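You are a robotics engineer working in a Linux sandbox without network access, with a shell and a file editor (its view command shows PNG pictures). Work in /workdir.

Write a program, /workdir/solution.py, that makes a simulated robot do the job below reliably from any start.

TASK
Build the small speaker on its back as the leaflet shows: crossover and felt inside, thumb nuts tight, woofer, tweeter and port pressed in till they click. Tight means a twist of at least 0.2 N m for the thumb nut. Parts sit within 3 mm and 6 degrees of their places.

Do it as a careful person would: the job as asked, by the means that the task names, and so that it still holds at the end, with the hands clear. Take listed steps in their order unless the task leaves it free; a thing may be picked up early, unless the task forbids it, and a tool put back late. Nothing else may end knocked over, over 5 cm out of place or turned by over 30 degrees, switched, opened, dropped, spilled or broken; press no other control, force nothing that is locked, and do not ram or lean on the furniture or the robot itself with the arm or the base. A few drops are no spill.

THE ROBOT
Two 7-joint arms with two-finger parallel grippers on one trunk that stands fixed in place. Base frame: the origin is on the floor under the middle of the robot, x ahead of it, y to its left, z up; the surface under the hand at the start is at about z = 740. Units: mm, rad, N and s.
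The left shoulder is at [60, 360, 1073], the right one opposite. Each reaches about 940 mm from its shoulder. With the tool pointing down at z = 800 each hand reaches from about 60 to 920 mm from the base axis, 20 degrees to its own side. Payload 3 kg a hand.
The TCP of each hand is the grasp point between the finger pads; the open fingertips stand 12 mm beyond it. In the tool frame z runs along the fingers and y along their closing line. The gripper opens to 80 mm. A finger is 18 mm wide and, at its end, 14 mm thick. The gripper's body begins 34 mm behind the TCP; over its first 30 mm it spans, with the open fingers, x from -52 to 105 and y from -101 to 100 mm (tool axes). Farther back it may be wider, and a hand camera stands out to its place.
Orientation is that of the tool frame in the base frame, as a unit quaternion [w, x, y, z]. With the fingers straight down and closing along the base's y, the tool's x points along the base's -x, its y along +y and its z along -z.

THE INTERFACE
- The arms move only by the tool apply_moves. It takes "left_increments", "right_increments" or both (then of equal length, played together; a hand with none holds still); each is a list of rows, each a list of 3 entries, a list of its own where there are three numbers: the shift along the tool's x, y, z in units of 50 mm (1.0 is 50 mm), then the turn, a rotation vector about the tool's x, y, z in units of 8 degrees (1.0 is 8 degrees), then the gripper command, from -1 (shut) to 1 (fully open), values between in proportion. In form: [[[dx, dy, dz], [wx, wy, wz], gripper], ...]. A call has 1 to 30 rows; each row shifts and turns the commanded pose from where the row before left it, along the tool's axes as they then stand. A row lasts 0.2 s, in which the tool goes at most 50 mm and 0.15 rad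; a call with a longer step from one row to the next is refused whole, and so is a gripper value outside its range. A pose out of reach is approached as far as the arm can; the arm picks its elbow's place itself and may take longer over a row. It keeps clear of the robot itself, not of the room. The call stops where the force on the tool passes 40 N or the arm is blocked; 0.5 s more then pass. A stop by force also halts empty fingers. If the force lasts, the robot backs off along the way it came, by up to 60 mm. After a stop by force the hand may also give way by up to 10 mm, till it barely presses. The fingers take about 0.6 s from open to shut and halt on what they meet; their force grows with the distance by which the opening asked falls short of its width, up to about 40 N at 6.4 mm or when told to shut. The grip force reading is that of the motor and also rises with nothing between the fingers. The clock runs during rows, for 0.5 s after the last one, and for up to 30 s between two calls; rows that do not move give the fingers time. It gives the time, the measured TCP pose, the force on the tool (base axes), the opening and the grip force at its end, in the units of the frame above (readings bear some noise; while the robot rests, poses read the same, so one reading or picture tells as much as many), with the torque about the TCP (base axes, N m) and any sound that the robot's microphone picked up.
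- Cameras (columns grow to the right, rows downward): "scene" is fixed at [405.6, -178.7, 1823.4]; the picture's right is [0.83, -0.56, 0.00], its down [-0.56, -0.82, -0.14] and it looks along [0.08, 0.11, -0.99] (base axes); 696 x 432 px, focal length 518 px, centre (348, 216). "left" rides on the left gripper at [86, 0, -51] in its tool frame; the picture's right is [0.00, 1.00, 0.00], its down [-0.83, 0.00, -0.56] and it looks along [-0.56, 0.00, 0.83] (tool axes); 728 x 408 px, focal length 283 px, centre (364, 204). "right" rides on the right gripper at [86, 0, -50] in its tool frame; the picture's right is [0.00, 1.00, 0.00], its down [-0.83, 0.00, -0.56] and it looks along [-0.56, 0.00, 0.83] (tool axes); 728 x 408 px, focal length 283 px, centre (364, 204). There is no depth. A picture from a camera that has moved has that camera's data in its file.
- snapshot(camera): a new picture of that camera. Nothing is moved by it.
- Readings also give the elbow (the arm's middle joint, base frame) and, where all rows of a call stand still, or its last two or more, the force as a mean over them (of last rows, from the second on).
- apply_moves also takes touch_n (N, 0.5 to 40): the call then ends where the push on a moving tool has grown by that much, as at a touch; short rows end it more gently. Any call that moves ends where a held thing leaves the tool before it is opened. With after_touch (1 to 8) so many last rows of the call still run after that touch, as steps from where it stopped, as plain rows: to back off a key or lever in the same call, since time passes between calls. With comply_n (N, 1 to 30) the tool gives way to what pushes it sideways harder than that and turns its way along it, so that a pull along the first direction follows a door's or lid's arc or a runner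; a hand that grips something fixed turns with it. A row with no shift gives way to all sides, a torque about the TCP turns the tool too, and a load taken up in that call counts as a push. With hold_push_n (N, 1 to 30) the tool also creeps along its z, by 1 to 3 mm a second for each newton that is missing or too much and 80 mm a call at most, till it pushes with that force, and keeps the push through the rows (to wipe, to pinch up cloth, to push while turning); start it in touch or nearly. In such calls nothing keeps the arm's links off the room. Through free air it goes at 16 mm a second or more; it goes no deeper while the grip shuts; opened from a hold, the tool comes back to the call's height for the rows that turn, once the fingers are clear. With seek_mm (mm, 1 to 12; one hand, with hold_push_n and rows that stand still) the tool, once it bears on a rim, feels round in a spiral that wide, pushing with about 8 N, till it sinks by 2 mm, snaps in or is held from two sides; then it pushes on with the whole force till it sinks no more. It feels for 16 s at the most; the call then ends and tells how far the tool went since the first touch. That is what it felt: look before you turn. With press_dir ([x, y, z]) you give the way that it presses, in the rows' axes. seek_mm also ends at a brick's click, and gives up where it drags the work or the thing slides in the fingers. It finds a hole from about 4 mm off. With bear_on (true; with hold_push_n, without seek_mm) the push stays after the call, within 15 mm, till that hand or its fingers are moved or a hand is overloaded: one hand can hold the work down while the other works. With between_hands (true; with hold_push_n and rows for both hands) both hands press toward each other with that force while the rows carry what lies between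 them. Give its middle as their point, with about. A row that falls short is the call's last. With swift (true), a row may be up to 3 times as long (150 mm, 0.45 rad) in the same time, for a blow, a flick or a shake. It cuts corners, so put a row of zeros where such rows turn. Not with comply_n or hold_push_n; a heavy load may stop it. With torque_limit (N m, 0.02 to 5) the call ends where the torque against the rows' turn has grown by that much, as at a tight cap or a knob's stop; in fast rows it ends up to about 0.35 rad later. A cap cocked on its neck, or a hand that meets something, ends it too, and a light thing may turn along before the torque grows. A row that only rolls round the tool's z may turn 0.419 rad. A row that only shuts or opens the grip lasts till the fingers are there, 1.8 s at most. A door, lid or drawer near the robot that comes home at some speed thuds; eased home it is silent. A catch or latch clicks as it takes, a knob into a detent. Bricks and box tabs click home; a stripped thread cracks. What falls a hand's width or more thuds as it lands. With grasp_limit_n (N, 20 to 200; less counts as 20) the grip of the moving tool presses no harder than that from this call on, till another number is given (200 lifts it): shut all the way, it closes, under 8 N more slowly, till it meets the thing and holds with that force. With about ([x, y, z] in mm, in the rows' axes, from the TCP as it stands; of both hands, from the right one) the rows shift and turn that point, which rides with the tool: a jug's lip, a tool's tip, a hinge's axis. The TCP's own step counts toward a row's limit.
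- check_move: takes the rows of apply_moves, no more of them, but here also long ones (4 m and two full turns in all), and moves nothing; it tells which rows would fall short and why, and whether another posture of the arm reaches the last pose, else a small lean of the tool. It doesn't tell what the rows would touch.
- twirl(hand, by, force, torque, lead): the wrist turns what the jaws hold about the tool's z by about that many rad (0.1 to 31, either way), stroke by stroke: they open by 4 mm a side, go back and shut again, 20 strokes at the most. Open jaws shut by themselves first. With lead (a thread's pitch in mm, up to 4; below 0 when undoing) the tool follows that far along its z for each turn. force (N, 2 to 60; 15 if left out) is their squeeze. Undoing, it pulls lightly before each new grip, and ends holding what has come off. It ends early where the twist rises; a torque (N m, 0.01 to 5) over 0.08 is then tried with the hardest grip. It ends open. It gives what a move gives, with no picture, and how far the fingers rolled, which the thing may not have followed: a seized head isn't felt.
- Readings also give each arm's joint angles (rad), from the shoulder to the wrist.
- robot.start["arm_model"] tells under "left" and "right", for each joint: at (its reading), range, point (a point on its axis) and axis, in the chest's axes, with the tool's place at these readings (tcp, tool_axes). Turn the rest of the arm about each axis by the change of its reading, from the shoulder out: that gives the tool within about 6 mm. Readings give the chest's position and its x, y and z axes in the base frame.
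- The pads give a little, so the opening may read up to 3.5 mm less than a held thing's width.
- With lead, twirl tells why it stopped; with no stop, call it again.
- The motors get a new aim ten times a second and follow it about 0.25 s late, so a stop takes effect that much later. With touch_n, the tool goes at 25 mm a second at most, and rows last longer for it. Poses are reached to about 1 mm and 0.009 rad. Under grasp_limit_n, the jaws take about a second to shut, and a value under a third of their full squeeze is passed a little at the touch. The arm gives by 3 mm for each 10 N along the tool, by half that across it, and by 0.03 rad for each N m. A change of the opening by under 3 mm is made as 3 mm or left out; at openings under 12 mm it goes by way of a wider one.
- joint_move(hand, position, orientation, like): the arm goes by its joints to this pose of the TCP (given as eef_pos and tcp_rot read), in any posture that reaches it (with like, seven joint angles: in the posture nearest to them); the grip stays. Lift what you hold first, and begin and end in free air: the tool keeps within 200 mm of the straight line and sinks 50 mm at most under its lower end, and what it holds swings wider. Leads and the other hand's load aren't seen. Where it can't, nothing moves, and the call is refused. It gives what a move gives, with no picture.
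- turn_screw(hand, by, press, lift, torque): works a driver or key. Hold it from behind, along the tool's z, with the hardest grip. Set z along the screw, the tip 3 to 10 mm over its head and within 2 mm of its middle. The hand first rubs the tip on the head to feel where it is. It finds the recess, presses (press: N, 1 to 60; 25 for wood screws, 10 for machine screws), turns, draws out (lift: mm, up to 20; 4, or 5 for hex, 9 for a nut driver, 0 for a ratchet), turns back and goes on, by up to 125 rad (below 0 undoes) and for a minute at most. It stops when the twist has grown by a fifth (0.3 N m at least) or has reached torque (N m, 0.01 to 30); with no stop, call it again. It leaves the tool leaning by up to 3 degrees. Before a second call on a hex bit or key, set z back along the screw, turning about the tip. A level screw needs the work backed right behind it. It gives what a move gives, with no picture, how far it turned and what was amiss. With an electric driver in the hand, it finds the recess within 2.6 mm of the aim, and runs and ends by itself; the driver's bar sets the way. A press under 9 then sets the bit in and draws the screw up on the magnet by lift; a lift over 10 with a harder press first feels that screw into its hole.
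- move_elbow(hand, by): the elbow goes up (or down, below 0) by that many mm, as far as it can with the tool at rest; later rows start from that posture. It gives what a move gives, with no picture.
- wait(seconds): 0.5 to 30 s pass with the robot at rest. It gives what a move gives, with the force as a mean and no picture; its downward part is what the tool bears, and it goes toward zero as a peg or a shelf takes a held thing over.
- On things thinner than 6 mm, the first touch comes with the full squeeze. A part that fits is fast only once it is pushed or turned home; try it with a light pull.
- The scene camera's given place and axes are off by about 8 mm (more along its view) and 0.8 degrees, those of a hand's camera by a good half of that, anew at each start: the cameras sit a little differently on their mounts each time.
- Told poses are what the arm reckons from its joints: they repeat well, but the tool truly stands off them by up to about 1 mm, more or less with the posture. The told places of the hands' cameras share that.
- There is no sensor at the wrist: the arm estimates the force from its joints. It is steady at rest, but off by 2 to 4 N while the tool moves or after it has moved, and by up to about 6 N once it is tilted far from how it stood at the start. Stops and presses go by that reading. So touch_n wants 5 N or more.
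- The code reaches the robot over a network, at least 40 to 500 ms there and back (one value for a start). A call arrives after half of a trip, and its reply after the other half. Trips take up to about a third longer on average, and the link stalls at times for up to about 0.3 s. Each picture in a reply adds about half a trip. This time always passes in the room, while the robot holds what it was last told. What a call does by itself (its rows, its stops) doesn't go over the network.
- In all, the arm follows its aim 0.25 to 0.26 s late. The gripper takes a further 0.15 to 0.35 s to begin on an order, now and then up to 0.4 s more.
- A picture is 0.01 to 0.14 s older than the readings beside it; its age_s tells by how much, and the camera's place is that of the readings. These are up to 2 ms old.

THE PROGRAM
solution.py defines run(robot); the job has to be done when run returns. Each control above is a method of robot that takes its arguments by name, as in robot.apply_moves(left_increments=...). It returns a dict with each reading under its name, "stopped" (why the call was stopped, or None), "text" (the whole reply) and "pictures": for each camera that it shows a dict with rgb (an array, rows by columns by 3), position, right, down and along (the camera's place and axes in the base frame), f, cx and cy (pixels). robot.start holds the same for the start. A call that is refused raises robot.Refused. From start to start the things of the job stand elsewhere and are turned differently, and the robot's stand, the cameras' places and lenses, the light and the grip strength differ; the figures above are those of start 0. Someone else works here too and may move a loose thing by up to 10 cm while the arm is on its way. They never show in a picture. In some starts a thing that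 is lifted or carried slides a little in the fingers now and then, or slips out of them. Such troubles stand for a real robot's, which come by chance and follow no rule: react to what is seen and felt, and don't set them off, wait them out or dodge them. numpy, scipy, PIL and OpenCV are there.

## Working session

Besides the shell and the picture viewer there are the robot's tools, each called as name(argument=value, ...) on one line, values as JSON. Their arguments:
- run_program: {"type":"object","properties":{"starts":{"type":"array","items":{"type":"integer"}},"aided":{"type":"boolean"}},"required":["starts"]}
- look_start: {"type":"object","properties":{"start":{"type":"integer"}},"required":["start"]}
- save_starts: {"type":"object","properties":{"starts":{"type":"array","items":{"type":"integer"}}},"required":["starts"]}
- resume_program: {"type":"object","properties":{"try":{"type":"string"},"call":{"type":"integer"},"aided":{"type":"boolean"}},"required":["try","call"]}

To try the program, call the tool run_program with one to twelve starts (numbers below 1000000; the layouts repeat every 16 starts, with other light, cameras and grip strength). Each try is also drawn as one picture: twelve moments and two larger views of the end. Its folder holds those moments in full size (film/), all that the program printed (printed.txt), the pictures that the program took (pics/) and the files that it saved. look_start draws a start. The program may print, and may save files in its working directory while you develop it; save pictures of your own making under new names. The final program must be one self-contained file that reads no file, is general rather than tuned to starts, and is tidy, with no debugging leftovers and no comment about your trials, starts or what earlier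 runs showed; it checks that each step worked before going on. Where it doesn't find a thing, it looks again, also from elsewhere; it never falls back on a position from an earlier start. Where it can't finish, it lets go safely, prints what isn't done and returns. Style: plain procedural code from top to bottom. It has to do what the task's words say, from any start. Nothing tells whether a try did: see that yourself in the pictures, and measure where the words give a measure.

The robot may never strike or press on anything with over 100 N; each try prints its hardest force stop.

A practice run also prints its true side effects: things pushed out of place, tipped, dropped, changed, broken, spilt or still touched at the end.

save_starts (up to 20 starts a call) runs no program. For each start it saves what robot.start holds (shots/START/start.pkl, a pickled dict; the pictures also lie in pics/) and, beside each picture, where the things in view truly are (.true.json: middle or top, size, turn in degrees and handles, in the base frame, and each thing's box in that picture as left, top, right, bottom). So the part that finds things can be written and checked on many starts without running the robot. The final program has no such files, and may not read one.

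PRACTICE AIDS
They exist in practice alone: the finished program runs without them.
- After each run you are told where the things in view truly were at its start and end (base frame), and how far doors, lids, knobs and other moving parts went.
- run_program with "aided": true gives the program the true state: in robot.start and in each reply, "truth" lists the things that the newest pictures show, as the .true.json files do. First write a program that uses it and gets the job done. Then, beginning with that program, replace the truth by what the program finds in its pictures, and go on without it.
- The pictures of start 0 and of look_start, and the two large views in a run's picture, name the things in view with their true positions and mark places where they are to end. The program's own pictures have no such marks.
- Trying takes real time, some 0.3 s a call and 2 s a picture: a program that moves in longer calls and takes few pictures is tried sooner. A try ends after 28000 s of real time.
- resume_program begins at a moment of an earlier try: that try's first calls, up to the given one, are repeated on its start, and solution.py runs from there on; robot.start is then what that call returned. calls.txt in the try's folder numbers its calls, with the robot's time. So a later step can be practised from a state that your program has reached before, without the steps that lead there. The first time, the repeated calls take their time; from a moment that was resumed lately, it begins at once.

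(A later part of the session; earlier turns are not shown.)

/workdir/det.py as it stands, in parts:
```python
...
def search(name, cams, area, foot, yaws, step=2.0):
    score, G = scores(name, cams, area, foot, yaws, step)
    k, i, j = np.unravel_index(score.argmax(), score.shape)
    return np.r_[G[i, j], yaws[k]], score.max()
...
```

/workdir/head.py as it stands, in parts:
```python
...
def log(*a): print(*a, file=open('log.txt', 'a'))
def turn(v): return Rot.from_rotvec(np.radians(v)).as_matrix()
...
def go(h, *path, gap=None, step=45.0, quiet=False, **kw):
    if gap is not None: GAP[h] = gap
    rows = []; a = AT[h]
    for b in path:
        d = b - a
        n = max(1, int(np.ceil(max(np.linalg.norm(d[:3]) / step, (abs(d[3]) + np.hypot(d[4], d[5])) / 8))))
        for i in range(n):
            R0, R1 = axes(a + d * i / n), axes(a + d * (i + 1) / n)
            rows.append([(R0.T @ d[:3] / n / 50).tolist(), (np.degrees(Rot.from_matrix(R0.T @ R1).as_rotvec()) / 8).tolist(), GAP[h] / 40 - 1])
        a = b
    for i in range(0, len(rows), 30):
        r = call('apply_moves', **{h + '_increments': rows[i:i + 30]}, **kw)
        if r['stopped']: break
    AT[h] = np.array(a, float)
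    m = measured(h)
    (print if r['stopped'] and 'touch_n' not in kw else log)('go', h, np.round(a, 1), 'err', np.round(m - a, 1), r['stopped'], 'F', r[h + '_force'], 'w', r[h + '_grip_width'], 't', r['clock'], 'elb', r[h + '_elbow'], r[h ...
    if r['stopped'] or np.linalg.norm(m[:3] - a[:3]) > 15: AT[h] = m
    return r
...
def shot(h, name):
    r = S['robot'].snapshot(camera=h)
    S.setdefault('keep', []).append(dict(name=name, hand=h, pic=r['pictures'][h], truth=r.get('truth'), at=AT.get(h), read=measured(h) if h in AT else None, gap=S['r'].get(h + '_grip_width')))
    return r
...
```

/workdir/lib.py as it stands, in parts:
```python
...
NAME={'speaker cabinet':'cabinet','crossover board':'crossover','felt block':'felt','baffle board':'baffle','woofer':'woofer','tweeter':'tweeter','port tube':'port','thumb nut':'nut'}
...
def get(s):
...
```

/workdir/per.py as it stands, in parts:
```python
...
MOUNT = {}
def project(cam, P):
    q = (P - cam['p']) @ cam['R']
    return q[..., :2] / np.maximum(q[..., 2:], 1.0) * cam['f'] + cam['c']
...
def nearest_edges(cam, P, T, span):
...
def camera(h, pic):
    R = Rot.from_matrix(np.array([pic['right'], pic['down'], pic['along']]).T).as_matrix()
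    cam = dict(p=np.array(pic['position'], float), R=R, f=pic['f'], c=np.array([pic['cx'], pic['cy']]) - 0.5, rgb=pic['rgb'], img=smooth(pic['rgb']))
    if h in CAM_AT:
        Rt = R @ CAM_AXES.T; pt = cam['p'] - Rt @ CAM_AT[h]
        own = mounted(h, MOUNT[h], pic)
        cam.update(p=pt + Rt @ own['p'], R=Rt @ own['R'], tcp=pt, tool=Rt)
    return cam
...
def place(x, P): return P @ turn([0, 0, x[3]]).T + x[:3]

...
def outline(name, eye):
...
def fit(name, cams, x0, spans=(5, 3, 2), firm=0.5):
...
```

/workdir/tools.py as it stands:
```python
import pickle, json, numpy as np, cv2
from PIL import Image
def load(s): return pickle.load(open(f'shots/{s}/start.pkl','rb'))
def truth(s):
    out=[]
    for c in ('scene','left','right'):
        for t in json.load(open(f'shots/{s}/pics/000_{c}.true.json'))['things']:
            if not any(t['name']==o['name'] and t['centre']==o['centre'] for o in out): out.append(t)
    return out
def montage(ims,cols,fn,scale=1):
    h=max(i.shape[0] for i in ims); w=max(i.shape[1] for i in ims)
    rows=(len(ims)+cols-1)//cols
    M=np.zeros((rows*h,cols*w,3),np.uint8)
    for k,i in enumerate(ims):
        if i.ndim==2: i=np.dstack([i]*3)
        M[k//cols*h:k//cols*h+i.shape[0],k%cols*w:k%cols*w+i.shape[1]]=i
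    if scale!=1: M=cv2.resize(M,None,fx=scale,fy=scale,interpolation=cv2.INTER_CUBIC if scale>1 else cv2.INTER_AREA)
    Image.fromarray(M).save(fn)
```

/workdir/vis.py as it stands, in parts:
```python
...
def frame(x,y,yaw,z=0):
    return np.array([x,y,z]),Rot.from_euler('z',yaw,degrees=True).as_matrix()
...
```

```bash
cd /workdir
cat > tmp/m1.py <<'E'
import sys,time; sys.path.insert(0,'.')
from lib import *
def tilted(c, v):
    D = c['tool'] @ turn(v) @ c['tool'].T
    return dict(c, p=c['tcp'] + D @ (c['p'] - c['tcp']), R=D @ c['R'])
def refine(name, cams, x0):
    v = np.r_[x0, 0, 0, 0]
    for span in (5,3,2):
        seen=[]
        for cam in cams:
            c=tilted(cam,v[4:]); R = turn([0, 0, v[3]])
            P, T, K = outline(name, (c['p'] - v[:3]) @ R)
            seen.append((cam, P, *nearest_edges(c, place(v, P), T @ R.T, span)))
        miss = lambda v: np.concatenate([((project(tilted(c,v[4:]), place(v, P)) - uv) * n).sum(1) * w for c, P, uv, n, w in seen] + [[(v[2]-x0[2])*3], v[4:]*1])
        v = least_squares(miss, v, loss='cauchy', f_scale=span / 4).x
    return v
E={}
for s in range(16,32):
    K,T,TT=get(s); R=[k for k in K if k['hand']=='right']
    tr=dict(T)
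    vb=refine('baffle',[k['cam'] for k in R if k['name']=='baffle'],tr['baffle'])
    vc=refine('cabinet',[k['cam'] for k in R if k['name']=='cabinet'],tr['cabinet'])
    vs=refine('cabinet',[k['cam'] for k in R if k['name'] in('cabinet','survey')],tr['cabinet'])
    print(s,MOUNT['right'][3:],'baf',vb[4:],vb[:3]-tr['baffle'][:3],'cab',vc[4:],'cab+s',vs[4:],vs[:3]-tr['cabinet'][:3])
    for k in R:
        name=NAME.get(k['name'])
        if name is None or name in('cabinet','baffle'): continue
        x0=min((x for n,x in T if n==name),key=lambda x:np.linalg.norm(x[:2]-k['at'][:2]))
        if np.linalg.norm(x0[:2]-k['at'][:2])>60: continue
        for tag,v in (('none',np.zeros(3)),('baf',vb[4:]),('cab',vc[4:]),('cab+s',vs[4:])):
            E.setdefault((name,tag),[]).append((fit(name,[tilted(k['cam'],v)],x0,firm=5)[0]-x0)[:2])
for k in sorted(E): print(k,len(E[k]),np.mean(E[k],0),np.std(E[k],0))
E
python tmp/m1.py
```

```text
16 [ 0.27 -0.24 -0.04] baf [ 0.05 -0.08 -2.83] [ 0.06  0.43 -0.34] cab [-0.08 -0.35 -0.48] cab+s [ 0.06 -0.2  -0.22] [ 0.39  0.04 -0.81]
17 [0.14 0.24 0.05] baf [ 0.03  0.18 -0.3 ] [-0.11  0.46 -0.08] cab [ 0.11 -0.03 -0.35] cab+s [-0.12  0.14 -0.2 ] [ 0.74  0.6  -0.56]
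18 [0.27 0.08 0.06] baf [ 0.2  -0.22 -0.01] [ 0.39 -0.25 -0.59] cab [ 0.07 -0.25  0.04] cab+s [ 0.14 -0.12  0.25] [ 0.8  -0.12 -1.75]
19 [0.06 0.09 0.59] baf [-0.    0.26 -0.09] [ 0.62 -0.46 -0.32] cab [-0.02  0.12 -0.12] cab+s [ 0.13  0.23 -0.18] [ 0.63 -0.91 -1.17]
20 [ 0.1  -0.   -0.07] baf [ 0.15  0.25 -0.21] [0.55 0.49 0.04] cab [ 0.06  0.19 -0.03] cab+s [0.2  0.27 0.07] [ 1.13  0.07 -0.55]
21 [-0.21  0.03 -0.56] baf [0.08 0.01 0.01] [0.32 0.22 0.51] cab [ 0.15 -0.07 -0.14] cab+s [0.17 0.05 0.01] [1.12 0.67 0.08]
22 [0.01 0.05 0.04] baf [ 0.01 -0.12 -0.07] [ 0.18  0.28 -0.54] cab [-0.09 -0.18 -0.18] cab+s [-0.06 -0.06 -0.18] [-0.01  0.12 -1.21]
23 [-0.03  0.02  0.05] baf [-0.05  0.43 -0.03] [-0.84 -0.53 -0.7 ] cab [-0.31  0.26 -0.38] cab+s [ 0.03  0.4  -0.24] [ 0.35 -0.76 -1.43]
24 [-0.25 -0.16 -0.01] baf [ 0.04 -0.06 -0.27] [ 0.39 -0.02 -0.02] cab [-0.01 -0.19 -0.19] cab+s [ 0.03 -0.06 -0.02] [ 1.02  0.16 -0.57]
25 [ 0.06 -0.03  0.11] baf [ 0.02 -0.03 -0.  ] [-0.26 -0.41 -0.72] cab [ 0.04 -0.18 -0.45] cab+s [ 0.16 -0.1  -0.21] [ 0.12 -0.38 -1.15]
26 [-0.2  -0.69  0.08] baf [0.05 0.29 0.08] [-0.29  0.18 -0.34] cab [0.14 0.17 0.04] cab+s [0.25 0.25 0.04] [ 0.29  0.26 -1.16]
27 [-0.34  0.33 -0.05] baf [ 0.1   0.31 -0.04] [0.65 1.11 0.01] cab [ 0.13  0.18 -0.02] cab+s [ 0.28  0.17 -0.14] [ 0.32  1.09 -0.34]
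28 [-0.03  0.03 -0.14] baf [0.19 0.02 0.12] [ 0.3  -0.52 -0.08] cab [-0.06 -0.09 -0.14] cab+s [0.07 0.03 0.14] [ 1.1   0.23 -0.56]
29 [ 0.43 -0.08 -0.03] baf [0.11 0.07 0.03] [ 0.58  0.04 -0.53] cab [ 0.18 -0.05 -0.15] cab+s [0.21 0.05 0.05] [ 0.95 -0.62 -1.14]
30 [ 0.31  0.06 -0.48] baf [0.01 0.03 0.06] [ 0.84 -0.03  0.  ] cab [ 0.13 -0.07  0.11] cab+s [0.07 0.03 0.07] [ 1.3   0.14 -0.15]
31 [ 0.09 -0.16  0.31] baf [ 0.1  -0.02 -0.05] [-0.35  0.67 -0.33] cab [ 0.06 -0.15 -0.2 ] cab+s [ 0.11 -0.03  0.17] [ 0.29  1.33 -1.07]
('crossover', 'baf') 22 [-0.12  0.15] [0.63 0.53]
('crossover', 'cab') 22 [0.11 0.25] [0.57 0.54]
('crossover', 'cab+s') 22 [-0.11  0.11] [0.61 0.53]
('crossover', 'none') 22 [0.01 0.33] [0.8  0.63]
('felt', 'baf') 16 [1.56 0.5 ] [1.34 0.97]
('felt', 'cab') 16 [1.69 0.39] [1.08 0.62]
('felt', 'cab+s') 16 [1.89 0.34] [1.62 0.65]
('felt', 'none') 16 [1.75 0.45] [1.59 0.67]
('nut', 'baf') 52 [0.14 0.1 ] [0.6  0.53]
('nut', 'cab') 52 [0.4  0.18] [0.55 0.49]
('nut', 'cab+s') 52 [0.17 0.04] [0.55 0.53]
('nut', 'none') 52 [0.29 0.29] [0.62 0.55]
('port', 'baf') 10 [0.58 0.14] [0.3  0.35]
('port', 'cab') 10 [0.81 0.17] [0.31 0.32]
('port', 'cab+s') 10 [0.63 0.02] [0.32 0.25]
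('port', 'none') 10 [0.83 0.29] [0.37 0.37]
('tweeter', 'baf') 8 [0.74 0.25] [0.5  0.43]
('tweeter', 'cab') 8 [1.03 0.36] [0.47 0.45]
('tweeter', 'cab+s') 8 [0.77 0.19] [0.48 0.45]
('tweeter', 'none') 8 [0.95 0.31] [0.32 0.52]
('woofer', 'baf') 10 [-0.18  0.15] [0.27 0.67]
('woofer', 'cab') 10 [0.13 0.25] [0.24 0.47]
('woofer', 'cab+s') 10 [-0.12  0.26] [0.26 0.32]
('woofer', 'none') 10 [-0.2   0.26] [0.21 0.39]
```

```bash
cd /workdir && cat > tmp/m2.py <<'E'
import sys,time; sys.path.insert(0,'.')
from lib import *
ims=[]
name=sys.argv[1]
for s in (16,17,18,20,24,29,30,31):
    K,T,TT=get(s)
    for k in [k for k in K if NAME.get(k['name'])==name][:1]:
        x0=min((x for n,x in T if n==name),key=lambda x:np.linalg.norm(x[:2]-k['at'][:2]))
        c=k['cam']; x,seen=fit(name,[c],x0,firm=5); print(s,x-x0)
        u=project(c,x0[:3]+[0,0,12]).astype(int); sc=3; o=np.clip(u-[70,65],0,[728-140,408-130])
        im=cv2.resize(c['rgb'][o[1]:o[1]+130,o[0]:o[0]+140],None,fx=sc,fy=sc,interpolation=cv2.INTER_CUBIC)
        _,P,uv,n,w,_=seen[0]
        for q,col in [(q,(0,255,255)) for q in project(c,place(x0,P))]+[(q,(255,0,255)) for q in uv[w>0]]:
            cv2.circle(im,tuple(((q-o+.5)*sc*16).astype(int).tolist()),16,col,-1,cv2.LINE_AA,4)
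        ims.append(im)
montage(ims,4,'tmp/a.png',1)
E
python tmp/m2.py felt
```

```text
16 [ 2.39  1.31 -3.64  0.15]
17 [ 1.54 -0.15 -1.94 -0.19]
18 [ 0.58  0.08 -2.64  0.25]
20 [ 0.79  0.4  -1.87 -0.31]
24 [ 1.14  1.03 -1.61 -0.58]
29 [ 0.92 -0.3  -2.16  0.52]
30 [ 2.1   0.75 -1.56 -0.48]
31 [ 0.78  1.31 -2.14  0.92]
```

View /workdir/tmp/a.png

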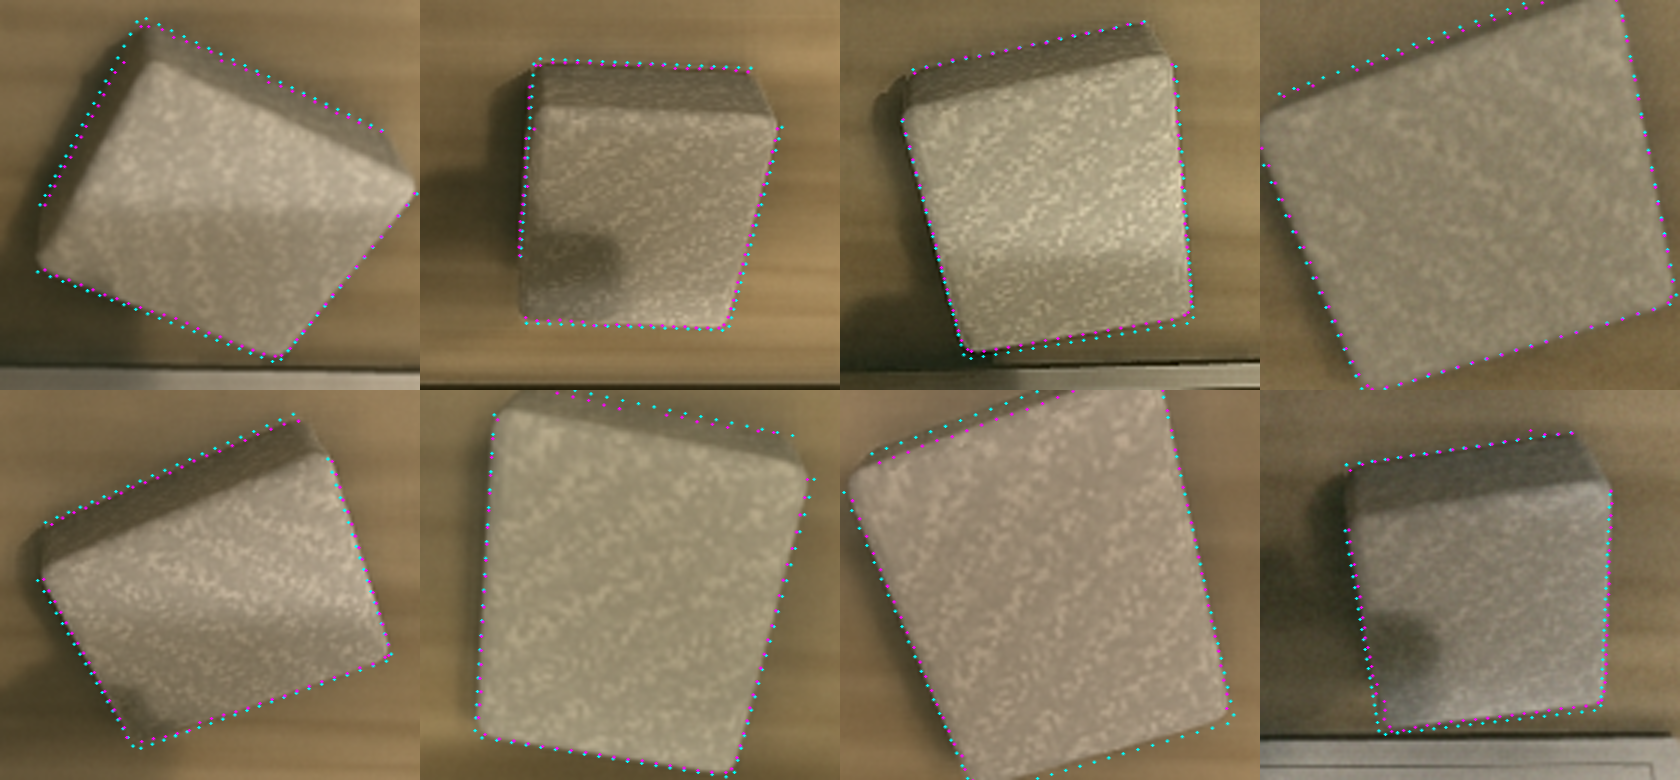

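```bash
mkdir -p /workdir/old && cd /workdir && cp head.py per.py det.py plan.py aid.py lib.py old/ && cat > a_base.py <<'E'
"""Builds the small speaker: crossover, felt, baffle, four thumb nuts, port, woofer and tweeter.

A hand's pose is [x, y, z, yaw, lean along x, lean along y], with the fingers down at no lean.
A thing's pose is [x, y, z of its foot, yaw]. Units are mm and degrees.
"""
import cv2
import numpy as np
from scipy.optimize import least_squares
from scipy.spatial.transform import Rotation as Rot
import pickle  #dev
np.set_printoptions(precision=1, suppress=True, linewidth=200)  #dev

TABLE = 740.0
DOWN = np.diag([-1.0, 1.0, -1.0])
SHOULDER = {'left': np.array([60.0, 360, 1073]), 'right': np.array([60.0, -360, 1073])}
PARK = {'left': [430, 380, 1050], 'right': [440, -320, 1040]}
CAM_AT = {'left': np.array([86.1, 0.1, -49.8]), 'right': np.array([86.1, -0.2, -50.8])}
CAM_AXES = Rot.from_euler('zy', [90, -34.12], degrees=True).as_matrix()

STATE = {}    # the robot, its last reply and the part in hand
AT = {}       # each hand's commanded pose
GAP = {}      # each hand's commanded opening
MOUNT = {}    # how each hand camera sits on its mount
TONE = {}     # each hand camera's black level and colour of the table
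THINGS = []   # what stands on the table: {'name', 'x'}
FITTED = []   # names of the parts that are in the speaker


# ---------------------------------------------------------------- shapes
# A shape is (x, y, half length in x, half length in y, corner radius); a solid adds its foot and top.

def disc(radius, x=0, y=0):
    return x, y, 0, 0, radius


BOX = (0, 0, 62, 98, 0)
STUDS = [(47, 83), (-47, -83), (-47, 83), (47, -83)]
SOLIDS = {
    'nut': [disc(12.3) + (0, 14)],
    'port': [disc(15.5) + (28, 36), disc(10) + (0, 28)],
    'tweeter': [disc(21) + (16, 24), disc(14) + (0, 16)],
    'woofer': [disc(29) + (30, 38), disc(19.5) + (0, 30)],
    'crossover': [(0, 0, 35, 22, 0, 0, 1.6), disc(12) + (1.6, 28), (0, 17, 12, 3, 0, 1.6, 7), (0, -17, 12, 3, 0, 1.6, 7)],
    'felt': [(0, 0, 25, 30, 3, 0, 26)],
    'baffle': [BOX + (0, 9)],
    'cabinet': [BOX + (0, 78), (0, 100, 25, 10, 0, 20, 55)] + [disc(5, *s) + (78, 100) for s in STUDS],
    'rest': [(0, -21, 50, 61, 0, 0, 22)],
    'rack': [(0, 0, 95, 125, 0, 0, 22), (0, 33, 60, 62, 18, 22, 75), (0, 33, 0, 62, 22, 75, 119)],
    'leaflet': [(0, 123 + z * 0.113, 210, 123 - z * 0.464, 0, z - 3, z) for z in range(3, 265, 3)],
}

# What hides a thing's own edges, where that is not its whole bulk.
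WALLS = {
    'baffle': [],
    'cabinet': [(x, 0, 4, 98, 0, 0, 78) for x in (58, -58)] + [(0, y, 62, 4, 0, 0, 78) for y in (94, -94)]
    + [(x, y, 6, 6, 0, 0, 78) for x, y in STUDS],
}

# Edges that show in a picture: shape, height, and the side of the shape on which they show.
ALL, NEAR, FAR = 0, 1, -1
HOLES = {'woofer': disc(24.4, 0, -44), 'port': disc(11.6, 0, 12.2), 'tweeter': disc(16.5, 0, 58)}
EDGES = {
    'nut': [(disc(12.3), 14, ALL), (disc(12.3), 1, NEAR), (disc(3.2), 14, ALL)],
    'port': [(disc(15.5), 36, ALL), (disc(15.5), 27.5, NEAR), (disc(9.7), 0, NEAR)],
    'tweeter': [(disc(21), 23.5, FAR), (disc(21), 16, NEAR), (disc(15), 0, NEAR)],
    'woofer': [(disc(28.6), 38, FAR), (disc(29), 29.5, NEAR), (disc(24.3), 38, ALL), (disc(19.6), 37, ALL)],
    'crossover': [((0, 0, 35, 22, 0), 1.6, FAR), ((0, 0, 35, 22, 0), 0.5, NEAR), (disc(12.3), 27.4, ALL),
                  (disc(2.2, 27), 1, ALL), (disc(2.2, -27), 1, ALL)],
    'felt': [((0, 0, 27.2, 32.2, 0), 24.6, FAR), ((0, 0, 27.2, 32.2, 0), 1.2, NEAR)],
    'baffle': [(BOX, 9, FAR), (BOX, 0, NEAR)] + [(hole, z, side) for hole in HOLES.values() for z, side in ((9, NEAR), (0, FAR))],
    'cabinet': [(BOX, 77.6, ALL), (BOX, 2.4, NEAR), ((0, 0, 54, 90, 0), 77.6, ALL),
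                (disc(4.5, 27, 46), 16, NEAR), (disc(4.5, -27, 46), 16, NEAR)],
}

# Colours that tell a thing: tint, height, shape, band of distances from the shape's edge, weight.
LOOKS = {
    'nut': [('yellow', 14, disc(12), -7, 0, 0.7), ('yellow', 2, disc(10), -5, 0, 0.3), ('yellow', 10, disc(12), 5, 13, -1)],
    'port': [('red', 36, disc(15), -5, 0, 0.7), ('red', 10, disc(8), -9, 0, 0.3), ('red', 30, disc(15), 6, 16, -1)],
    'tweeter': [('grey', 22, disc(20), -8, 0, 1), ('grey', 20, disc(21), 6, 16, -1)],
    'woofer': [('yellow', 38, disc(28), -4, 0, 0.5), ('yellow', 33, disc(18), -10, 0, 0.6),
               ('yellow', 38, disc(22), -2, 1, -0.1), ('yellow', 34, disc(29), 6, 16, -1)],
    'crossover': [('green', 1, (0, 0, 35, 22, 0), -8, 0, 1.5), ('green', 1, (0, 0, 35, 22, 0), 3, 11, -1)],
    'felt': [('white', z, (0, 0, 28, 33, 0), *band) for z in (0, 26) for band in ((-12, 0, 0.7), (3, 13, -0.7))],
    'baffle': [('grey', 9, BOX, -14, 0, 1), ('grey', 9, BOX, 4, 16, -0.6),
               ('grey', 4, disc(18, 0, -44), -99, 0, -0.2), ('grey', 9, disc(25, 0, -44), 1, 9, 0.1),
               ('grey', 4, disc(11, 0, 58), -99, 0, -0.1), ('grey', 9, disc(17, 0, 58), 1, 9, 0.1)],
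    'cabinet': [('brown', z, BOX, *band) for z in (2, 78) for band in ((-12, 0, 0.8), (3, 15, -0.7))]
    + [('white', 16, disc(5, x, y), -9, 0, y / 400) for x in (27, -27) for y in (46, -46)],
    'rack': [('brown', 10, (0, 0, 95, 125, 0), -12, 0, 1.6), ('brown', 10, (0, 0, 95, 125, 0), 6, 20, -1.6)],
    'leaflet': [('white', 8, (0, 5, 206, 3, 0), -9, 0, 0.6), ('white', 0, (0, -12, 206, 8, 0), -9, 0, -0.6)]
    + [('white', z, (s * x, z * 0.577, 6, 6, 0), -9, 0, w) for z in (10, 60, 110) for s in (1, -1) for x, w in ((203, 0.1), (217, -0.1))],
}

# The turn after which a thing looks the same again; round things are not listed.
PERIOD = {'crossover': 180, 'felt': 180, 'baffle': 360, 'cabinet': 360}

# Grips: height of the TCP over the foot for fitting, height of the gripped waist, opening, width held.
GRIPS = {'crossover': (30, 22, 45, 23.4), 'felt': (28, 15, 76, 55.0), 'baffle': (6, 6, 78, 60.6), 'nut': (14.5, 10, 45, 23.3),
         'port': (42, 32, 50, 29.1), 'woofer': (44, 34, 78, 56.4), 'tweeter': (30, 20, 62, 40.5)}

# Where each part's foot ends, in the cabinet's frame.
SEATS = {'crossover': (0, 46, 16), 'felt': (0, -44, 12), 'baffle': (0, 0, 78),
         'port': (0, 12.2, 59), 'woofer': (0, -44, 57), 'tweeter': (0, 58, 71)}


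def turn(vector):
    return Rot.from_rotvec(np.radians(vector)).as_matrix()


def wrap(angle, period=360):
    return (angle + period / 2) % period - period / 2


def ramp(value, zero, one):
    return np.clip((value - zero) / (one - zero), 0, 1)


def place(x, points):
    return np.asarray(points, float) @ turn([0, 0, x[3]]).T + x[:3]


def apart(a, b):
    return np.linalg.norm(a[..., :2] - b[..., :2], axis=-1)


def grid(x0, x1, y0, y1, z, step):
    return np.stack(np.meshgrid(np.arange(x0, x1, step), np.arange(y0, y1, step), [z], indexing='ij'), -1)[:, :, 0]


def contour(shape, z, step=3.0):
    """Points on the sides of a rectangle or a circle, and their outward normals."""
    x, y, hx, hy, r = shape
    if hx:
        points, normals = [], []
        for n, out, along in (((1, 0), hx, hy), ((-1, 0), hx, hy), ((0, 1), hy, hx), ((0, -1), hy, hx)):
            t = np.linspace(1.5 - along, along - 1.5, int(np.clip(2 * along / step, 2, 24)))
            points.append(np.multiply(n, out + r) + np.outer(t, (-n[1], n[0])))
            normals.append([n] * len(t))
        points, normals = np.vstack(points), np.vstack(normals)
    else:
        a = np.linspace(0, 2 * np.pi, int(np.clip(9 * r / step, 12, 48)), endpoint=False)
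        normals = np.c_[np.cos(a), np.sin(a)]
        points = normals * r
    return np.c_[points + [x, y], np.full(len(points), z)], np.c_[normals, np.zeros(len(points))]


def rim(shape, z):
    """The corners of a polygon round a shape."""
    x, y, hx, hy, r = shape
    a = np.radians(np.arange(7.5, 360, 15))
    return np.c_[x + np.sign(np.cos(a)) * hx + r * np.cos(a), y + np.sign(np.sin(a)) * hy + r * np.sin(a), np.full(24, z)]


def corners(name, x):
    return place(x, np.vstack([rim(s[:5], z) for s in SOLIDS[name] for z in s[5:]]))


def outside(shape, points):
    """Level distance of points from a shape's edge, negative within it."""
    x, y, hx, hy, r = shape
    a, b = abs(points[..., 0] - x) - hx, abs(points[..., 1] - y) - hy
    return np.hypot(np.maximum(a, 0), np.maximum(b, 0)) + np.minimum(np.maximum(a, b), 0) - r


# ---------------------------------------------------------------- moving

def pose(position, yaw=0.0):
    return np.r_[position, yaw, 0, 0].astype(float)


def at_height(q, z):
    return np.r_[q[:2], z, q[3:]]


def axes(q):
    return turn(q[..., [5, 4, 3]] * [1, -1, 0]) @ turn(q[..., 3:4] * [0, 0, 1]) @ DOWN


def reading(hand, what):
    return STATE['reply'][f'{hand}_{what}']


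def measured(hand):
    tool = Rot.from_quat(np.roll(reading(hand, 'tcp_rot'), -1)).as_matrix()
    level = max(np.hypot(*tool[:2, 2]), 1e-9)
    lean = tool[:2, 2] / level * np.degrees(np.arctan2(level, -tool[2, 2]))
    upright = turn([lean[1], -lean[0], 0]).T @ tool @ DOWN
    near = AT[hand][3] if hand in AT else 0
    yaw = near + wrap(np.degrees(np.arctan2(upright[1, 0], upright[0, 0])) - near)
    return np.r_[reading(hand, 'eef_pos'), yaw, lean]


def play(hand, rows, **options):
    """Runs rows of (shift, turn) in mm and degrees; returns why they stopped, or None."""
    rows = [[[float(v) / 50 for v in shift], [float(v) / 8 for v in spin], GAP[hand] / 40 - 1] for shift, spin in rows]
    for i in range(0, len(rows), 30):
        STATE['reply'] = STATE['robot'].apply_moves(**{hand + '_increments': rows[i:i + 30]}, **options)
        trace(hand, len(rows), options)  #dev
        if STATE['reply']['stopped']:
            break
    return STATE['reply']['stopped']


def arrive(hand, q, stopped):
    AT[hand] = np.array(q, float)
    if stopped or np.linalg.norm(measured(hand)[:3] - q[:3]) > 15:
        AT[hand] = measured(hand)
    return stopped


def go(hand, *path, step=40.0, **options):
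    """Moves straight through the given poses; returns why it stopped, or None."""
    rows, a = [], AT[hand]
    for b in path:
        d = b - a
        n = max(1, int(np.ceil(max(np.linalg.norm(d[:3]) / step, (abs(d[3]) + np.hypot(d[4], d[5])) / 8))))
        for i in range(n):
            here, there = axes(a + d * i / n), axes(a + d * (i + 1) / n)
            rows.append((here.T @ d[:3] / n, np.degrees(Rot.from_matrix(here.T @ there).as_rotvec())))
        a = b
    return arrive(hand, a, play(hand, rows, **options))


def need(condition, trouble):
    if not condition:
        raise RuntimeError(trouble)


def move(hand, *path, **options):
    """A move that has to get through."""
    stopped = go(hand, *path, **options)
    need(not stopped, f'a move of the {hand} hand ended early: {stopped}')


def roll(hand, yaw, rate, **options):
    n = max(1, int(np.ceil(abs(yaw - AT[hand][3]) / rate)))
    rows = [((0, 0, 0), (0, 0, (AT[hand][3] - yaw) / n))] * n
    return arrive(hand, np.r_[AT[hand][:3], yaw, AT[hand][4:]], play(hand, rows, **options))


def stay(hand, rows=1, **options):
    return play(hand, [((0, 0, 0), (0, 0, 0))] * rows, **options)


def grip(hand, gap):
    GAP[hand] = gap
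    arrive(hand, AT[hand], stay(hand))
    return reading(hand, 'grip_width')


def lower(hand, z, touch=9):
    """Goes down gently as far as z or a touch; returns the height reached."""
    go(hand, at_height(AT[hand], z), step=5, touch_n=touch)
    return measured(hand)[2]


def rise(hand):
    """Goes straight up to where the hand and its load pass over everything but the leaflets."""
    z = 900 + 1.5 * np.hypot(*AT[hand][4:])
    if AT[hand][2] < z:
        move(hand, at_height(AT[hand], z), step=20)


def park(hand):
    rise(hand)
    if np.linalg.norm(AT[hand] - pose(PARK[hand])) > 20:
        move(hand, at_height(AT[hand], max(AT[hand][2], 1000)), pose(PARK[hand]))


E
cat > b_see.py <<'E'
# ---------------------------------------------------------------- cameras

def project(view, points):
    q = (points - view['p']) @ view['R']
    return q[..., :2] / np.maximum(q[..., 2:], 1.0) * view['f'] + view['c']


def sample(image, uv):
    flat = np.asarray(uv, np.float32).reshape(-1, 2)
    rows = np.zeros((-(-len(flat) // 1024) * 1024, 2), np.float32)
    rows[:len(flat)] = flat
    out = cv2.remap(image, rows.reshape(-1, 1024, 2), None, cv2.INTER_LINEAR, borderMode=cv2.BORDER_REPLICATE)
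    return out.reshape((-1,) + image.shape[2:])[:len(flat)].reshape(uv.shape[:-1] + image.shape[2:])


def smooth(picture):
    return cv2.GaussianBlur(picture['rgb'].astype(np.float32), (0, 0), 0.8)


def edge_normals(view, points, tangents):
    uv = project(view, points)
    along = project(view, points + 0.1 * tangents) - uv
    along /= np.linalg.norm(along, axis=-1, keepdims=True) + 1e-9
    return uv, along, along[..., ::-1] * [-1, 1]


def nearest_edges(view, points, tangents, span):
    """The strongest edge within span pixels across each model point: its place, normal and weight."""
    uv, along, across = edge_normals(view, points, tangents)
    s = np.arange(-span - 1, span + 1.01, 0.25)
    line = uv[:, None] + across[:, None] * s[:, None]
    profile = sum(sample(view['image'], line + k * along[:, None]) for k in (-1, 0, 1)) / 3
    slope = np.linalg.norm(profile[:, 6:] - profile[:, :-6], axis=2)
    i = slope[:, 1:-1].argmax(1) + 1
    a, b, c = (slope[np.arange(len(uv)), i + k] for k in (-1, 0, 1))
    offset = s[i + 3] + np.clip((a - c) / np.minimum(a - 2 * b + c, -1e-6), -1, 1) / 8
    peak = (b >= a) & (b >= c) & (b > 5)
    return uv + across * offset[:, None], across, peak * np.minimum(b / 20, 1)


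def mounted(hand, mount, picture):
    """A hand camera in its tool's frame."""
    tilt = turn(mount[3:])
    return dict(p=tilt @ (CAM_AT[hand] + mount[:3]), R=tilt @ CAM_AXES, f=picture['f'],
                c=np.array([picture['cx'], picture['cy']]) - 0.5)


def calibrate(hand, pictures):
    """Finds how the camera sits on its mount from the edges of the wide open fingertips."""
    image = np.mean([smooth(p) for p in pictures], 0)
    sides = [((8.13, 2, 10.4), (8.13, 8.5, 10.4), 6), ((8.13, 9.45, 10.4), (8.13, 9.56, -5.35), 9),
             ((8.13, 7.95, -5.35), (-8.13, 7.9, -5.35), 8), ((-8.13, 8, -5.35), (-8.13, 2, -5.35), 6)]
    points = np.vstack([a + np.outer(np.linspace(0.15, 0.85, n), np.subtract(b, a)) for a, b, n in sides]) + [0.6, 40, -0.5]
    tangents = np.vstack([[np.subtract(b, a) / 10] * n for a, b, n in sides])
    points, tangents = np.vstack([points, points * [1, -1, 1]]), np.vstack([tangents, tangents * [-1, 1, -1]])
    view = mounted(hand, np.zeros(6), pictures[0])
    light = np.log(cv2.GaussianBlur(image.mean(2), (0, 0), 1) + 10)
    slope = np.dstack([cv2.Sobel(light, -1, 1, 0), cv2.Sobel(light, -1, 0, 1)])
    steps = np.arange(-15, 15.1, 0.75)
    shifts = np.stack(np.meshgrid(steps, steps, steps), -1).reshape(-1, 1, 3)
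    contrast = (sample(slope, project(view, points - shifts)) * edge_normals(view, points, tangents)[2]).sum(2)
    mount = np.r_[shifts[np.clip(contrast, -1, 1).mean(1).argmin(), 0], 0, 0, 0]
    for span in (3, 2, 1.5):
        uv, across, weight = nearest_edges(dict(mounted(hand, mount, pictures[0]), image=image), points, tangents, span)
        mount = least_squares(
            lambda m: np.r_[((project(mounted(hand, m, pictures[0]), points) - uv) * across).sum(1) * weight, m[3:] * 1.5],
            mount, loss='cauchy', f_scale=0.5).x
    MOUNT[hand] = mount


def hide(view, points):
    """Marks the part of the picture that these points enclose as not to be used."""
    points = points[(points - view['p']) @ view['R'][:, 2] > 5]
    if len(points):
        cv2.fillConvexPoly(view['open'], cv2.convexHull(project(view, points).round().astype(np.int32)), 0)


def as_view(hand, picture, gap):
    """A picture with its camera's true place, the tool's pose, and the fingers masked out."""
    told = Rot.from_matrix(np.array([picture['right'], picture['down'], picture['along']]).T).as_matrix()
    tool = told @ CAM_AXES.T
    tcp = np.array(picture['position']) - tool @ CAM_AT[hand]
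    view = dict(mounted(hand, MOUNT[hand], picture), image=smooth(picture), tcp=tcp, tool=tool)
    view['open'] = np.pad(np.ones(np.subtract(view['image'].shape[:2], 8), np.float32), 4)
    for side in (1, -1):
        for section in (((-1, 12), (16, 12), (16, -7), (-1, -7)), ((6, -5), (18, -5), (30, -28), (17, -28))):
            hide(view, np.array([[x, side * (gap / 2 + y), z] for x in (-12, 12) for y, z in section]))
    view.update(p=tcp + tool @ view['p'], R=tool @ view['R'])
    return view


def log_colours(image, black):
    return np.log(np.maximum(image - black, 0) + 8).astype(np.float32)


def learn_tone(hand, views):
    black = 0.85 * np.percentile([v['image'][::2, ::2] for v in views], 0.2, axis=(0, 1, 2))
    top = grid(350, 800, -430, 150, TABLE, 10)
    seen = np.vstack([sample(v['image'], project(v, top))[sample(v['open'], project(v, top)) > 0.99] for v in views])
    seen = log_colours(seen, black)
    TONE[hand] = black, np.median(seen - seen[:, 1:2], 0) + np.median(seen[:, 1])


def add_tints(hand, view):
    """Adds a map for each tint, judged against the colour of the table."""
    colour = log_colours(view['image'], TONE[hand][0]) - TONE[hand][1]
    r, b, light = colour[..., 0] - colour[..., 1], colour[..., 2] - colour[..., 1], colour.mean(2)
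    view.update(yellow=ramp(-b - np.maximum(r, 0), 0.2, 0.35) * ramp(r, -0.3, -0.15),
                red=ramp(r, 0.45, 0.65),
                green=ramp(-r - b, 0.15, 0.4) * ramp(-r, 0.3, 0.5),
                grey=ramp(b - r, 0.25, 0.4) * ramp(light, 0.15, -0.1) * ramp(r, -0.6, -0.45),
                white=ramp(b - r, 0.13, 0.23) * ramp(light, -0.4, -0.1) * ramp(b - r, 0.55, 0.45),
                brown=ramp(r + 0.55 * b, 0.05, 0.13) * ramp(r, 0.65, 0.45))
    return view


def snap(hand):
    reply = STATE['robot'].snapshot(camera=hand)
    keep(hand, reply)  #dev
    return reply['pictures'][hand]


def look(hand):
    return add_tints(hand, as_view(hand, snap(hand), reading(hand, 'grip_width')))


# ---------------------------------------------------------------- finding things

def evidence(views, tint, points):
    """How much of a tint the views show at these points."""
    total = sum(sample(np.dstack([v[tint] * v['open'], v['open']]), project(v, points)) for v in views)
    return total[..., 0] / (total[..., 1] + 0.05)


def search(name, views, area, foot, yaws, step=2.0):
    """The pose in the area (x0, x1, y0, y1) at which the colours match the thing best, and a score near 1 for a match."""
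    size = max(np.hypot(abs(s[0]) + s[2], abs(s[1]) + s[3]) + s[4] + far for _, _, s, _, far, _ in LOOKS[name])
    n = int(size / step) + 1
    border = n * step
    field = grid(area[0] - border, area[1] + border, area[2] - border, area[3] + border, foot, step)
    patch = grid(-border, border + 0.1, -border, border + 0.1, 0, step)
    maps = {(tint, z): evidence(views, tint, field + [0, 0, z]) for tint, z in {layer[:2] for layer in LOOKS[name]}}
    best = (None, -np.inf)
    for yaw in yaws:
        local, kernels = patch @ turn([0, 0, yaw]), dict.fromkeys(maps, 0)
        for tint, z, shape, near, far, weight in LOOKS[name]:
            d = outside(shape, local)
            band = ramp(d, near - step / 2, near + step / 2) * ramp(d, far + step / 2, far - step / 2)
            kernels[tint, z] = kernels[tint, z] + weight * band / band.sum()
        score = sum(cv2.matchTemplate(maps[k], kernels[k].astype(np.float32), cv2.TM_CCORR) for k in maps)
        if score.max() > best[1]:
            i, j = np.unravel_index(score.argmax(), score.shape)
            best = np.r_[field[i + n, j + n], yaw], score.max()
    return best


def around(x, within):
    return x[0] - within, x[0] + within + 0.1, x[1] - within, x[1] + within + 0.1


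def outline(name, x, view):
    """The points of a thing's edges that show in a view, in the thing's frame, and their tangents."""
    eye = (view['p'] - x[:3]) @ turn([0, 0, x[3]])
    found = []
    for shape, z, side in EDGES[name]:
        points, normals = contour(shape, z)
        ray = (eye - points) / np.linalg.norm(eye - points, axis=1, keepdims=True)
        shows = (side * (ray * normals).sum(1) >= 0) & (sample(view['open'], project(view, place(x, points))) > 0.99)
        sight = points[:, None] + ray[:, None] * np.arange(2, 110, 2.0)[:, None]
        for s in WALLS.get(name, SOLIDS[name]):
            shows &= ~((outside(s[:5], sight) < -0.8) & (sight[..., 2] > s[5] + 0.8) & (sight[..., 2] < s[6] - 0.8)).any(1)
        found.append(np.c_[points, np.cross([0, 0, 1], normals)][shows])
    return np.hsplit(np.vstack(found), 2)


def fit(name, view, guess, spans=(5, 3, 2)):
    """Refines x, y and yaw of a thing on its edges; returns the pose and the share of its edges that match."""
    x = np.array(guess, float)
    for span in spans:
        points, tangents = outline(name, x, view)
        if len(points) < 12:
            return x, 0.0
        uv, across, weight = nearest_edges(view, place(x, points), tangents @ turn([0, 0, x[3]]).T, span)

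        def miss(v):
            return ((project(view, place(np.insert(v, 2, x[2]), points)) - uv) * across).sum(1)

        start = x[[0, 1, 3]]
        x[[0, 1, 3]] = least_squares(lambda v: np.r_[miss(v) * weight, (v - start) * 0.02], start, loss='cauchy', f_scale=span / 4).x
    if name not in PERIOD:
        x[3] = guess[3]
    return x, np.mean((abs(miss(x[[0, 1, 3]])) < 1.2) & (weight > 0.3))


def find(name, view, guess, within=24):
    """The pose of a thing that should be about at guess, or None."""
    yaws = guess[3] + np.arange(-30, 31, 3) if name in PERIOD else [guess[3]]
    x, score = search(name, [view], around(guess, within), guess[2], yaws)
    x, match = fit(name, view, x)
    note('find', name, x, 'from guess', x - guess, 'score %.2f match %.2f' % (score, match), 'err', off_truth(name, x))  #dev
    return x if score > 0.35 and match > 0.35 and apart(x, guess) < within - 2 else None


E
cat > lib.py <<'E'
import os; os.environ['OMP_NUM_THREADS']='1'
import glob
for f in ('a_base','b_see','c_plan','d_work','z_dev'):
    if os.path.exists(f'/workdir/{f}.py'): exec(compile(open(f'/workdir/{f}.py').read(),f,'exec'))
from tools import montage
from PIL import Image
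np.set_printoptions(precision=2, suppress=True, linewidth=170)
NAME={'speaker cabinet':'cabinet','crossover board':'crossover','felt block':'felt','baffle board':'baffle','woofer':'woofer','tweeter':'tweeter','port tube':'port','thumb nut':'nut'}
def tpose(t):
    x=np.r_[t['centre'][:2],t['foot_top_z'][0],t['yaw']].astype(float)
    if t['name']=='speaker cabinet': x[:3]=place(x,np.array([0,-6.,0]))
    return x
def get(s):
    run=glob.glob(f'runs/00[789]_start{s}')[0]
    K=pickle.load(open(run+'/keep.pkl','rb'));TT=K[-1]['truth'];K=[k for k in K[:-1] if k['hand']!='scene']
    for h in ('left','right'): MOUNT[h]=np.load(f'tmp/cal{s}{h}.npy')
    for k in K: k['cam']=as_view(k['hand'],k['pic'],80)
    for h in ('left','right'): learn_tone(h,[k['cam'] for k in K if k['hand']==h and k['name']=='survey'])
    for k in K: add_tints(k['hand'],k['cam'])
    return K,[(NAME[t['name']],tpose(t)) for t in TT if t['name'] in NAME],TT
COL=dict(yellow=(255,220,0),red=(255,0,0),green=(0,255,0),grey=(60,90,255),white=(255,255,255),brown=(150,80,30))
def paint(c): return np.clip(sum(c[k][...,None]*np.array(v) for k,v in COL.items()),0,255).astype(np.uint8)
def note(*a): pass
def off_truth(*a): return None
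E
cat > tmp/f1.py <<'E'
import sys,time; sys.path.insert(0,'.')
from lib import *
print(CAM_AXES, turn([0, -34.12, 0]) @ turn([0, 0, 90]))
E={}; rng=np.random.default_rng(0)
for s in range(16,32):
    K,T,TT=get(s)
    if s==16:
        m=MOUNT['right'].copy(); calibrate('right',[k['pic'] for k in K if k['hand']=='right' and k['name']=='survey']); print(m,MOUNT['right'])
    for k in K:
        name=NAME.get(k['name'],k['name'])
        if name=='survey': continue
        x0=min((x for n,x in T if n==name),key=lambda x:np.linalg.norm(x[:2]-k['at'][:2]))
        if apart(x0,k['at'])>70: continue
        g=x0+np.r_[rng.uniform(-8,8,2),0,rng.uniform(-8,8)]
        x,sc=search(name,[k['cam']],around(g,24),g[2],g[3]+np.arange(-30,31,3) if name in PERIOD else [g[3]])
        y,m=fit(name,k['cam'],x)
        if name not in PERIOD: y[3]=x0[3]
        E.setdefault(name,[]).append(np.r_[(y-x0)[[0,1,3]],sc,m,apart(x,x0)])
        if apart(y,x0)>2.5 or sc<.45 or m<.45: print(s,name,k['at'][:4],x0,E[name][-1])
for k in sorted(E): print(k,len(E[k]),'mean',np.mean(E[k],0),'sd',np.std(E[k],0)[:3],'min',np.min(E[k],0)[3:5])
E
python tmp/f1.py
```

```text
[[ 0.   -0.83 -0.56]
 [ 1.    0.    0.  ]
 [ 0.   -0.56  0.83]] [[ 0.   -0.83 -0.56]
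 [ 1.    0.    0.  ]
 [ 0.   -0.56  0.83]]
[-3.14  1.16  6.98  0.27 -0.24 -0.04] [-3.14  1.16  6.98  0.27 -0.24 -0.04]
16 felt [744.17  28.56 875.     0.  ] [777.  33. 740. -25.] [0.88 3.06 0.45 0.66 0.55 7.41]
16 tweeter [663. 144. 875.   0.] [688. 144. 740. -95.] [ 0.1  -0.11  0.    0.89  0.38  0.17]
16 port [415.  70. 875.   0.] [375.  70. 740. 104.] [ 0.18 -0.97  0.    0.71  0.    1.71]
17 felt [ 805.49 -110.6   875.      0.  ] [848. -83. 740. -93.] [ 0.39  2.78 -0.05  0.73  0.55  6.33]
18 port [642. 100. 875.   0.] [602. 100. 740. 158.] [-0.11 -0.67  0.    0.8   0.04  0.95]
19 woofer [655.  96. 875.   0.] [680.  96. 740.  10.] [-0.81  0.55  0.    0.96  0.44  1.39]
19 tweeter [748. 104. 875.   0.] [773. 104. 740. -50.] [-1.47  0.95  0.    0.87  0.31  1.64]
20 woofer [475.  44. 875.   0.] [435.  44. 740. -49.] [-0.    0.25  0.    1.01  0.26  0.93]
24 woofer [521. -56. 875.   0.] [ 481.  -56.  740. -161.] [ 0.11 -0.03  0.    1.01  0.4   0.76]
25 woofer [789.54  63.9  875.     0.  ] [769.  56. 740. -74.] [-0.57  0.02  0.    0.98  0.29  1.63]
25 woofer [744.  56. 875.   0.] [769.  56. 740. -74.] [-1.15 -0.05  0.    0.97  0.23  2.05]
25 tweeter [798. 164. 875.   0.] [ 823.  164.  740. -136.] [-1.27  0.07  0.    0.91  0.44  1.35]
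26 woofer [710.  41. 875.   0.] [670.  41. 740. 155.] [-0.97  0.23  0.    0.98  0.35  1.91]
26 port [508.  69. 875.   0.] [468.  69. 740.  83.] [-0.53  0.28  0.    0.74  0.    1.35]
27 tweeter [559.  87. 875.   0.] [584.  87. 740. -22.] [-0.06  0.35  0.    0.81  0.31  1.64]
28 felt [543.  28. 875.   0.] [568.  28. 740. -84.] [19.78  2.61  0.78  0.49  0.55 16.72]
29 tweeter [824.08 176.7  875.     0.  ] [871. 176. 740.  89.] [0.44 0.76 0.   0.87 0.19 1.76]
30 port [468. -44. 875.   0.] [428. -44. 740.  75.] [ 0.19 -0.04  0.    0.76  0.09  0.06]
30 woofer [668.  40. 875.   0.] [628.  40. 740.  59.] [0.16 0.01 0.   1.01 0.   0.39]
31 felt [770.25 -19.27 875.     0.  ] [825.  -5. 740. -81.] [18.78  4.31  0.45  0.48  0.49 21.37]
31 woofer [541.  19. 875.   0.] [501.  19. 740.  66.] [-0.36  0.43  0.    0.99  0.21  0.92]
baffle 50 mean [ 0.19  0.16 -0.08  0.95  0.75  1.46] sd [0.57 0.6  0.33] min [0.78 0.6 ]
cabinet 48 mean [ 0.43  0.28 -0.11  0.78  0.79  1.73] sd [0.82 0.77 0.4 ] min [0.47 0.62]
crossover 30 mean [ 0.15  0.25 -0.14  0.94  0.94  1.38] sd [0.84 0.61 0.33] min [0.78 0.87]
felt 30 mean [1.59 0.64 0.04 0.8  0.82 3.93] sd [4.81 1.13 0.42] min [0.48 0.49]
nut 62 mean [0.22 0.22 0.   0.91 0.87 1.07] sd [0.64 0.57 0.  ] min [0.88 0.78]
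port 32 mean [-0.04 -0.1   0.    0.85  0.72  1.73] sd [0.83 0.49 0.  ] min [0.71 0.  ]
tweeter 30 mean [-0.08  0.2   0.    0.89  0.74  0.94] sd [0.62 0.49 0.  ] min [0.81 0.19]
woofer 32 mean [-0.37  0.2   0.    0.97  0.63  1.03] sd [0.54 0.36 0.  ] min [0.91 0.  ]
```

```bash
cd /workdir && cat > tmp/f2.py <<'E'
import sys,time; sys.path.insert(0,'.')
from lib import *
ims=[]
for s,name,ax in ((16,'port',415),(30,'woofer',668),(29,'tweeter',824),(28,'felt',543),(31,'felt',770),(16,'felt',744)):
    K,T,TT=get(s)
    for k in [k for k in K if NAME.get(k['name'])==name and abs(k['at'][0]-ax)<2][:1]:
        x0=min((x for n,x in T if n==name),key=lambda x:np.linalg.norm(x[:2]-k['at'][:2]))
        c=k['cam']; x,m=fit(name,c,x0); print(s,x-x0,m)
        u=project(c,x0[:3]+[0,0,12]).astype(int); sc=2; o=np.clip(u-[95,85],0,[728-190,408-170])
        cut=lambda a:cv2.resize(a[o[1]:o[1]+170,o[0]:o[0]+190],None,fx=sc,fy=sc,interpolation=cv2.INTER_CUBIC)
        im=cut(k['pic']['rgb'])
        P,Tn=outline(name,x,c); uv,n,w=nearest_edges(c,place(x,P),Tn@turn([0,0,x[3]]).T,2)
        for q,col in [(q,(0,255,255)) for q in project(c,place(x,P))]+[(q,(255,0,255)) for q in uv[w>0]]:
            cv2.circle(im,tuple(((q-o+.5)*sc*16).astype(int).tolist()),16,col,-1,cv2.LINE_AA,4)
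        ims+=[im,cut(paint(c))]
montage(ims,4,'tmp/a.png',1)
E
python tmp/f2.py
```

```text
16 [ 0.17 -0.88  0.    0.  ] 0.17391304347826086
30 [0.15 0.   0.   0.  ] 0.7638888888888888
29 [0.45 0.75 0.   0.  ] 0.6764705882352942
28 [0.16 0.27 0.   0.39] 0.9487179487179487
31 [-0.19  1.13  0.    0.76] 0.9102564102564102
16 [-0.29  0.24  0.   -0.63] 0.7692307692307693
```

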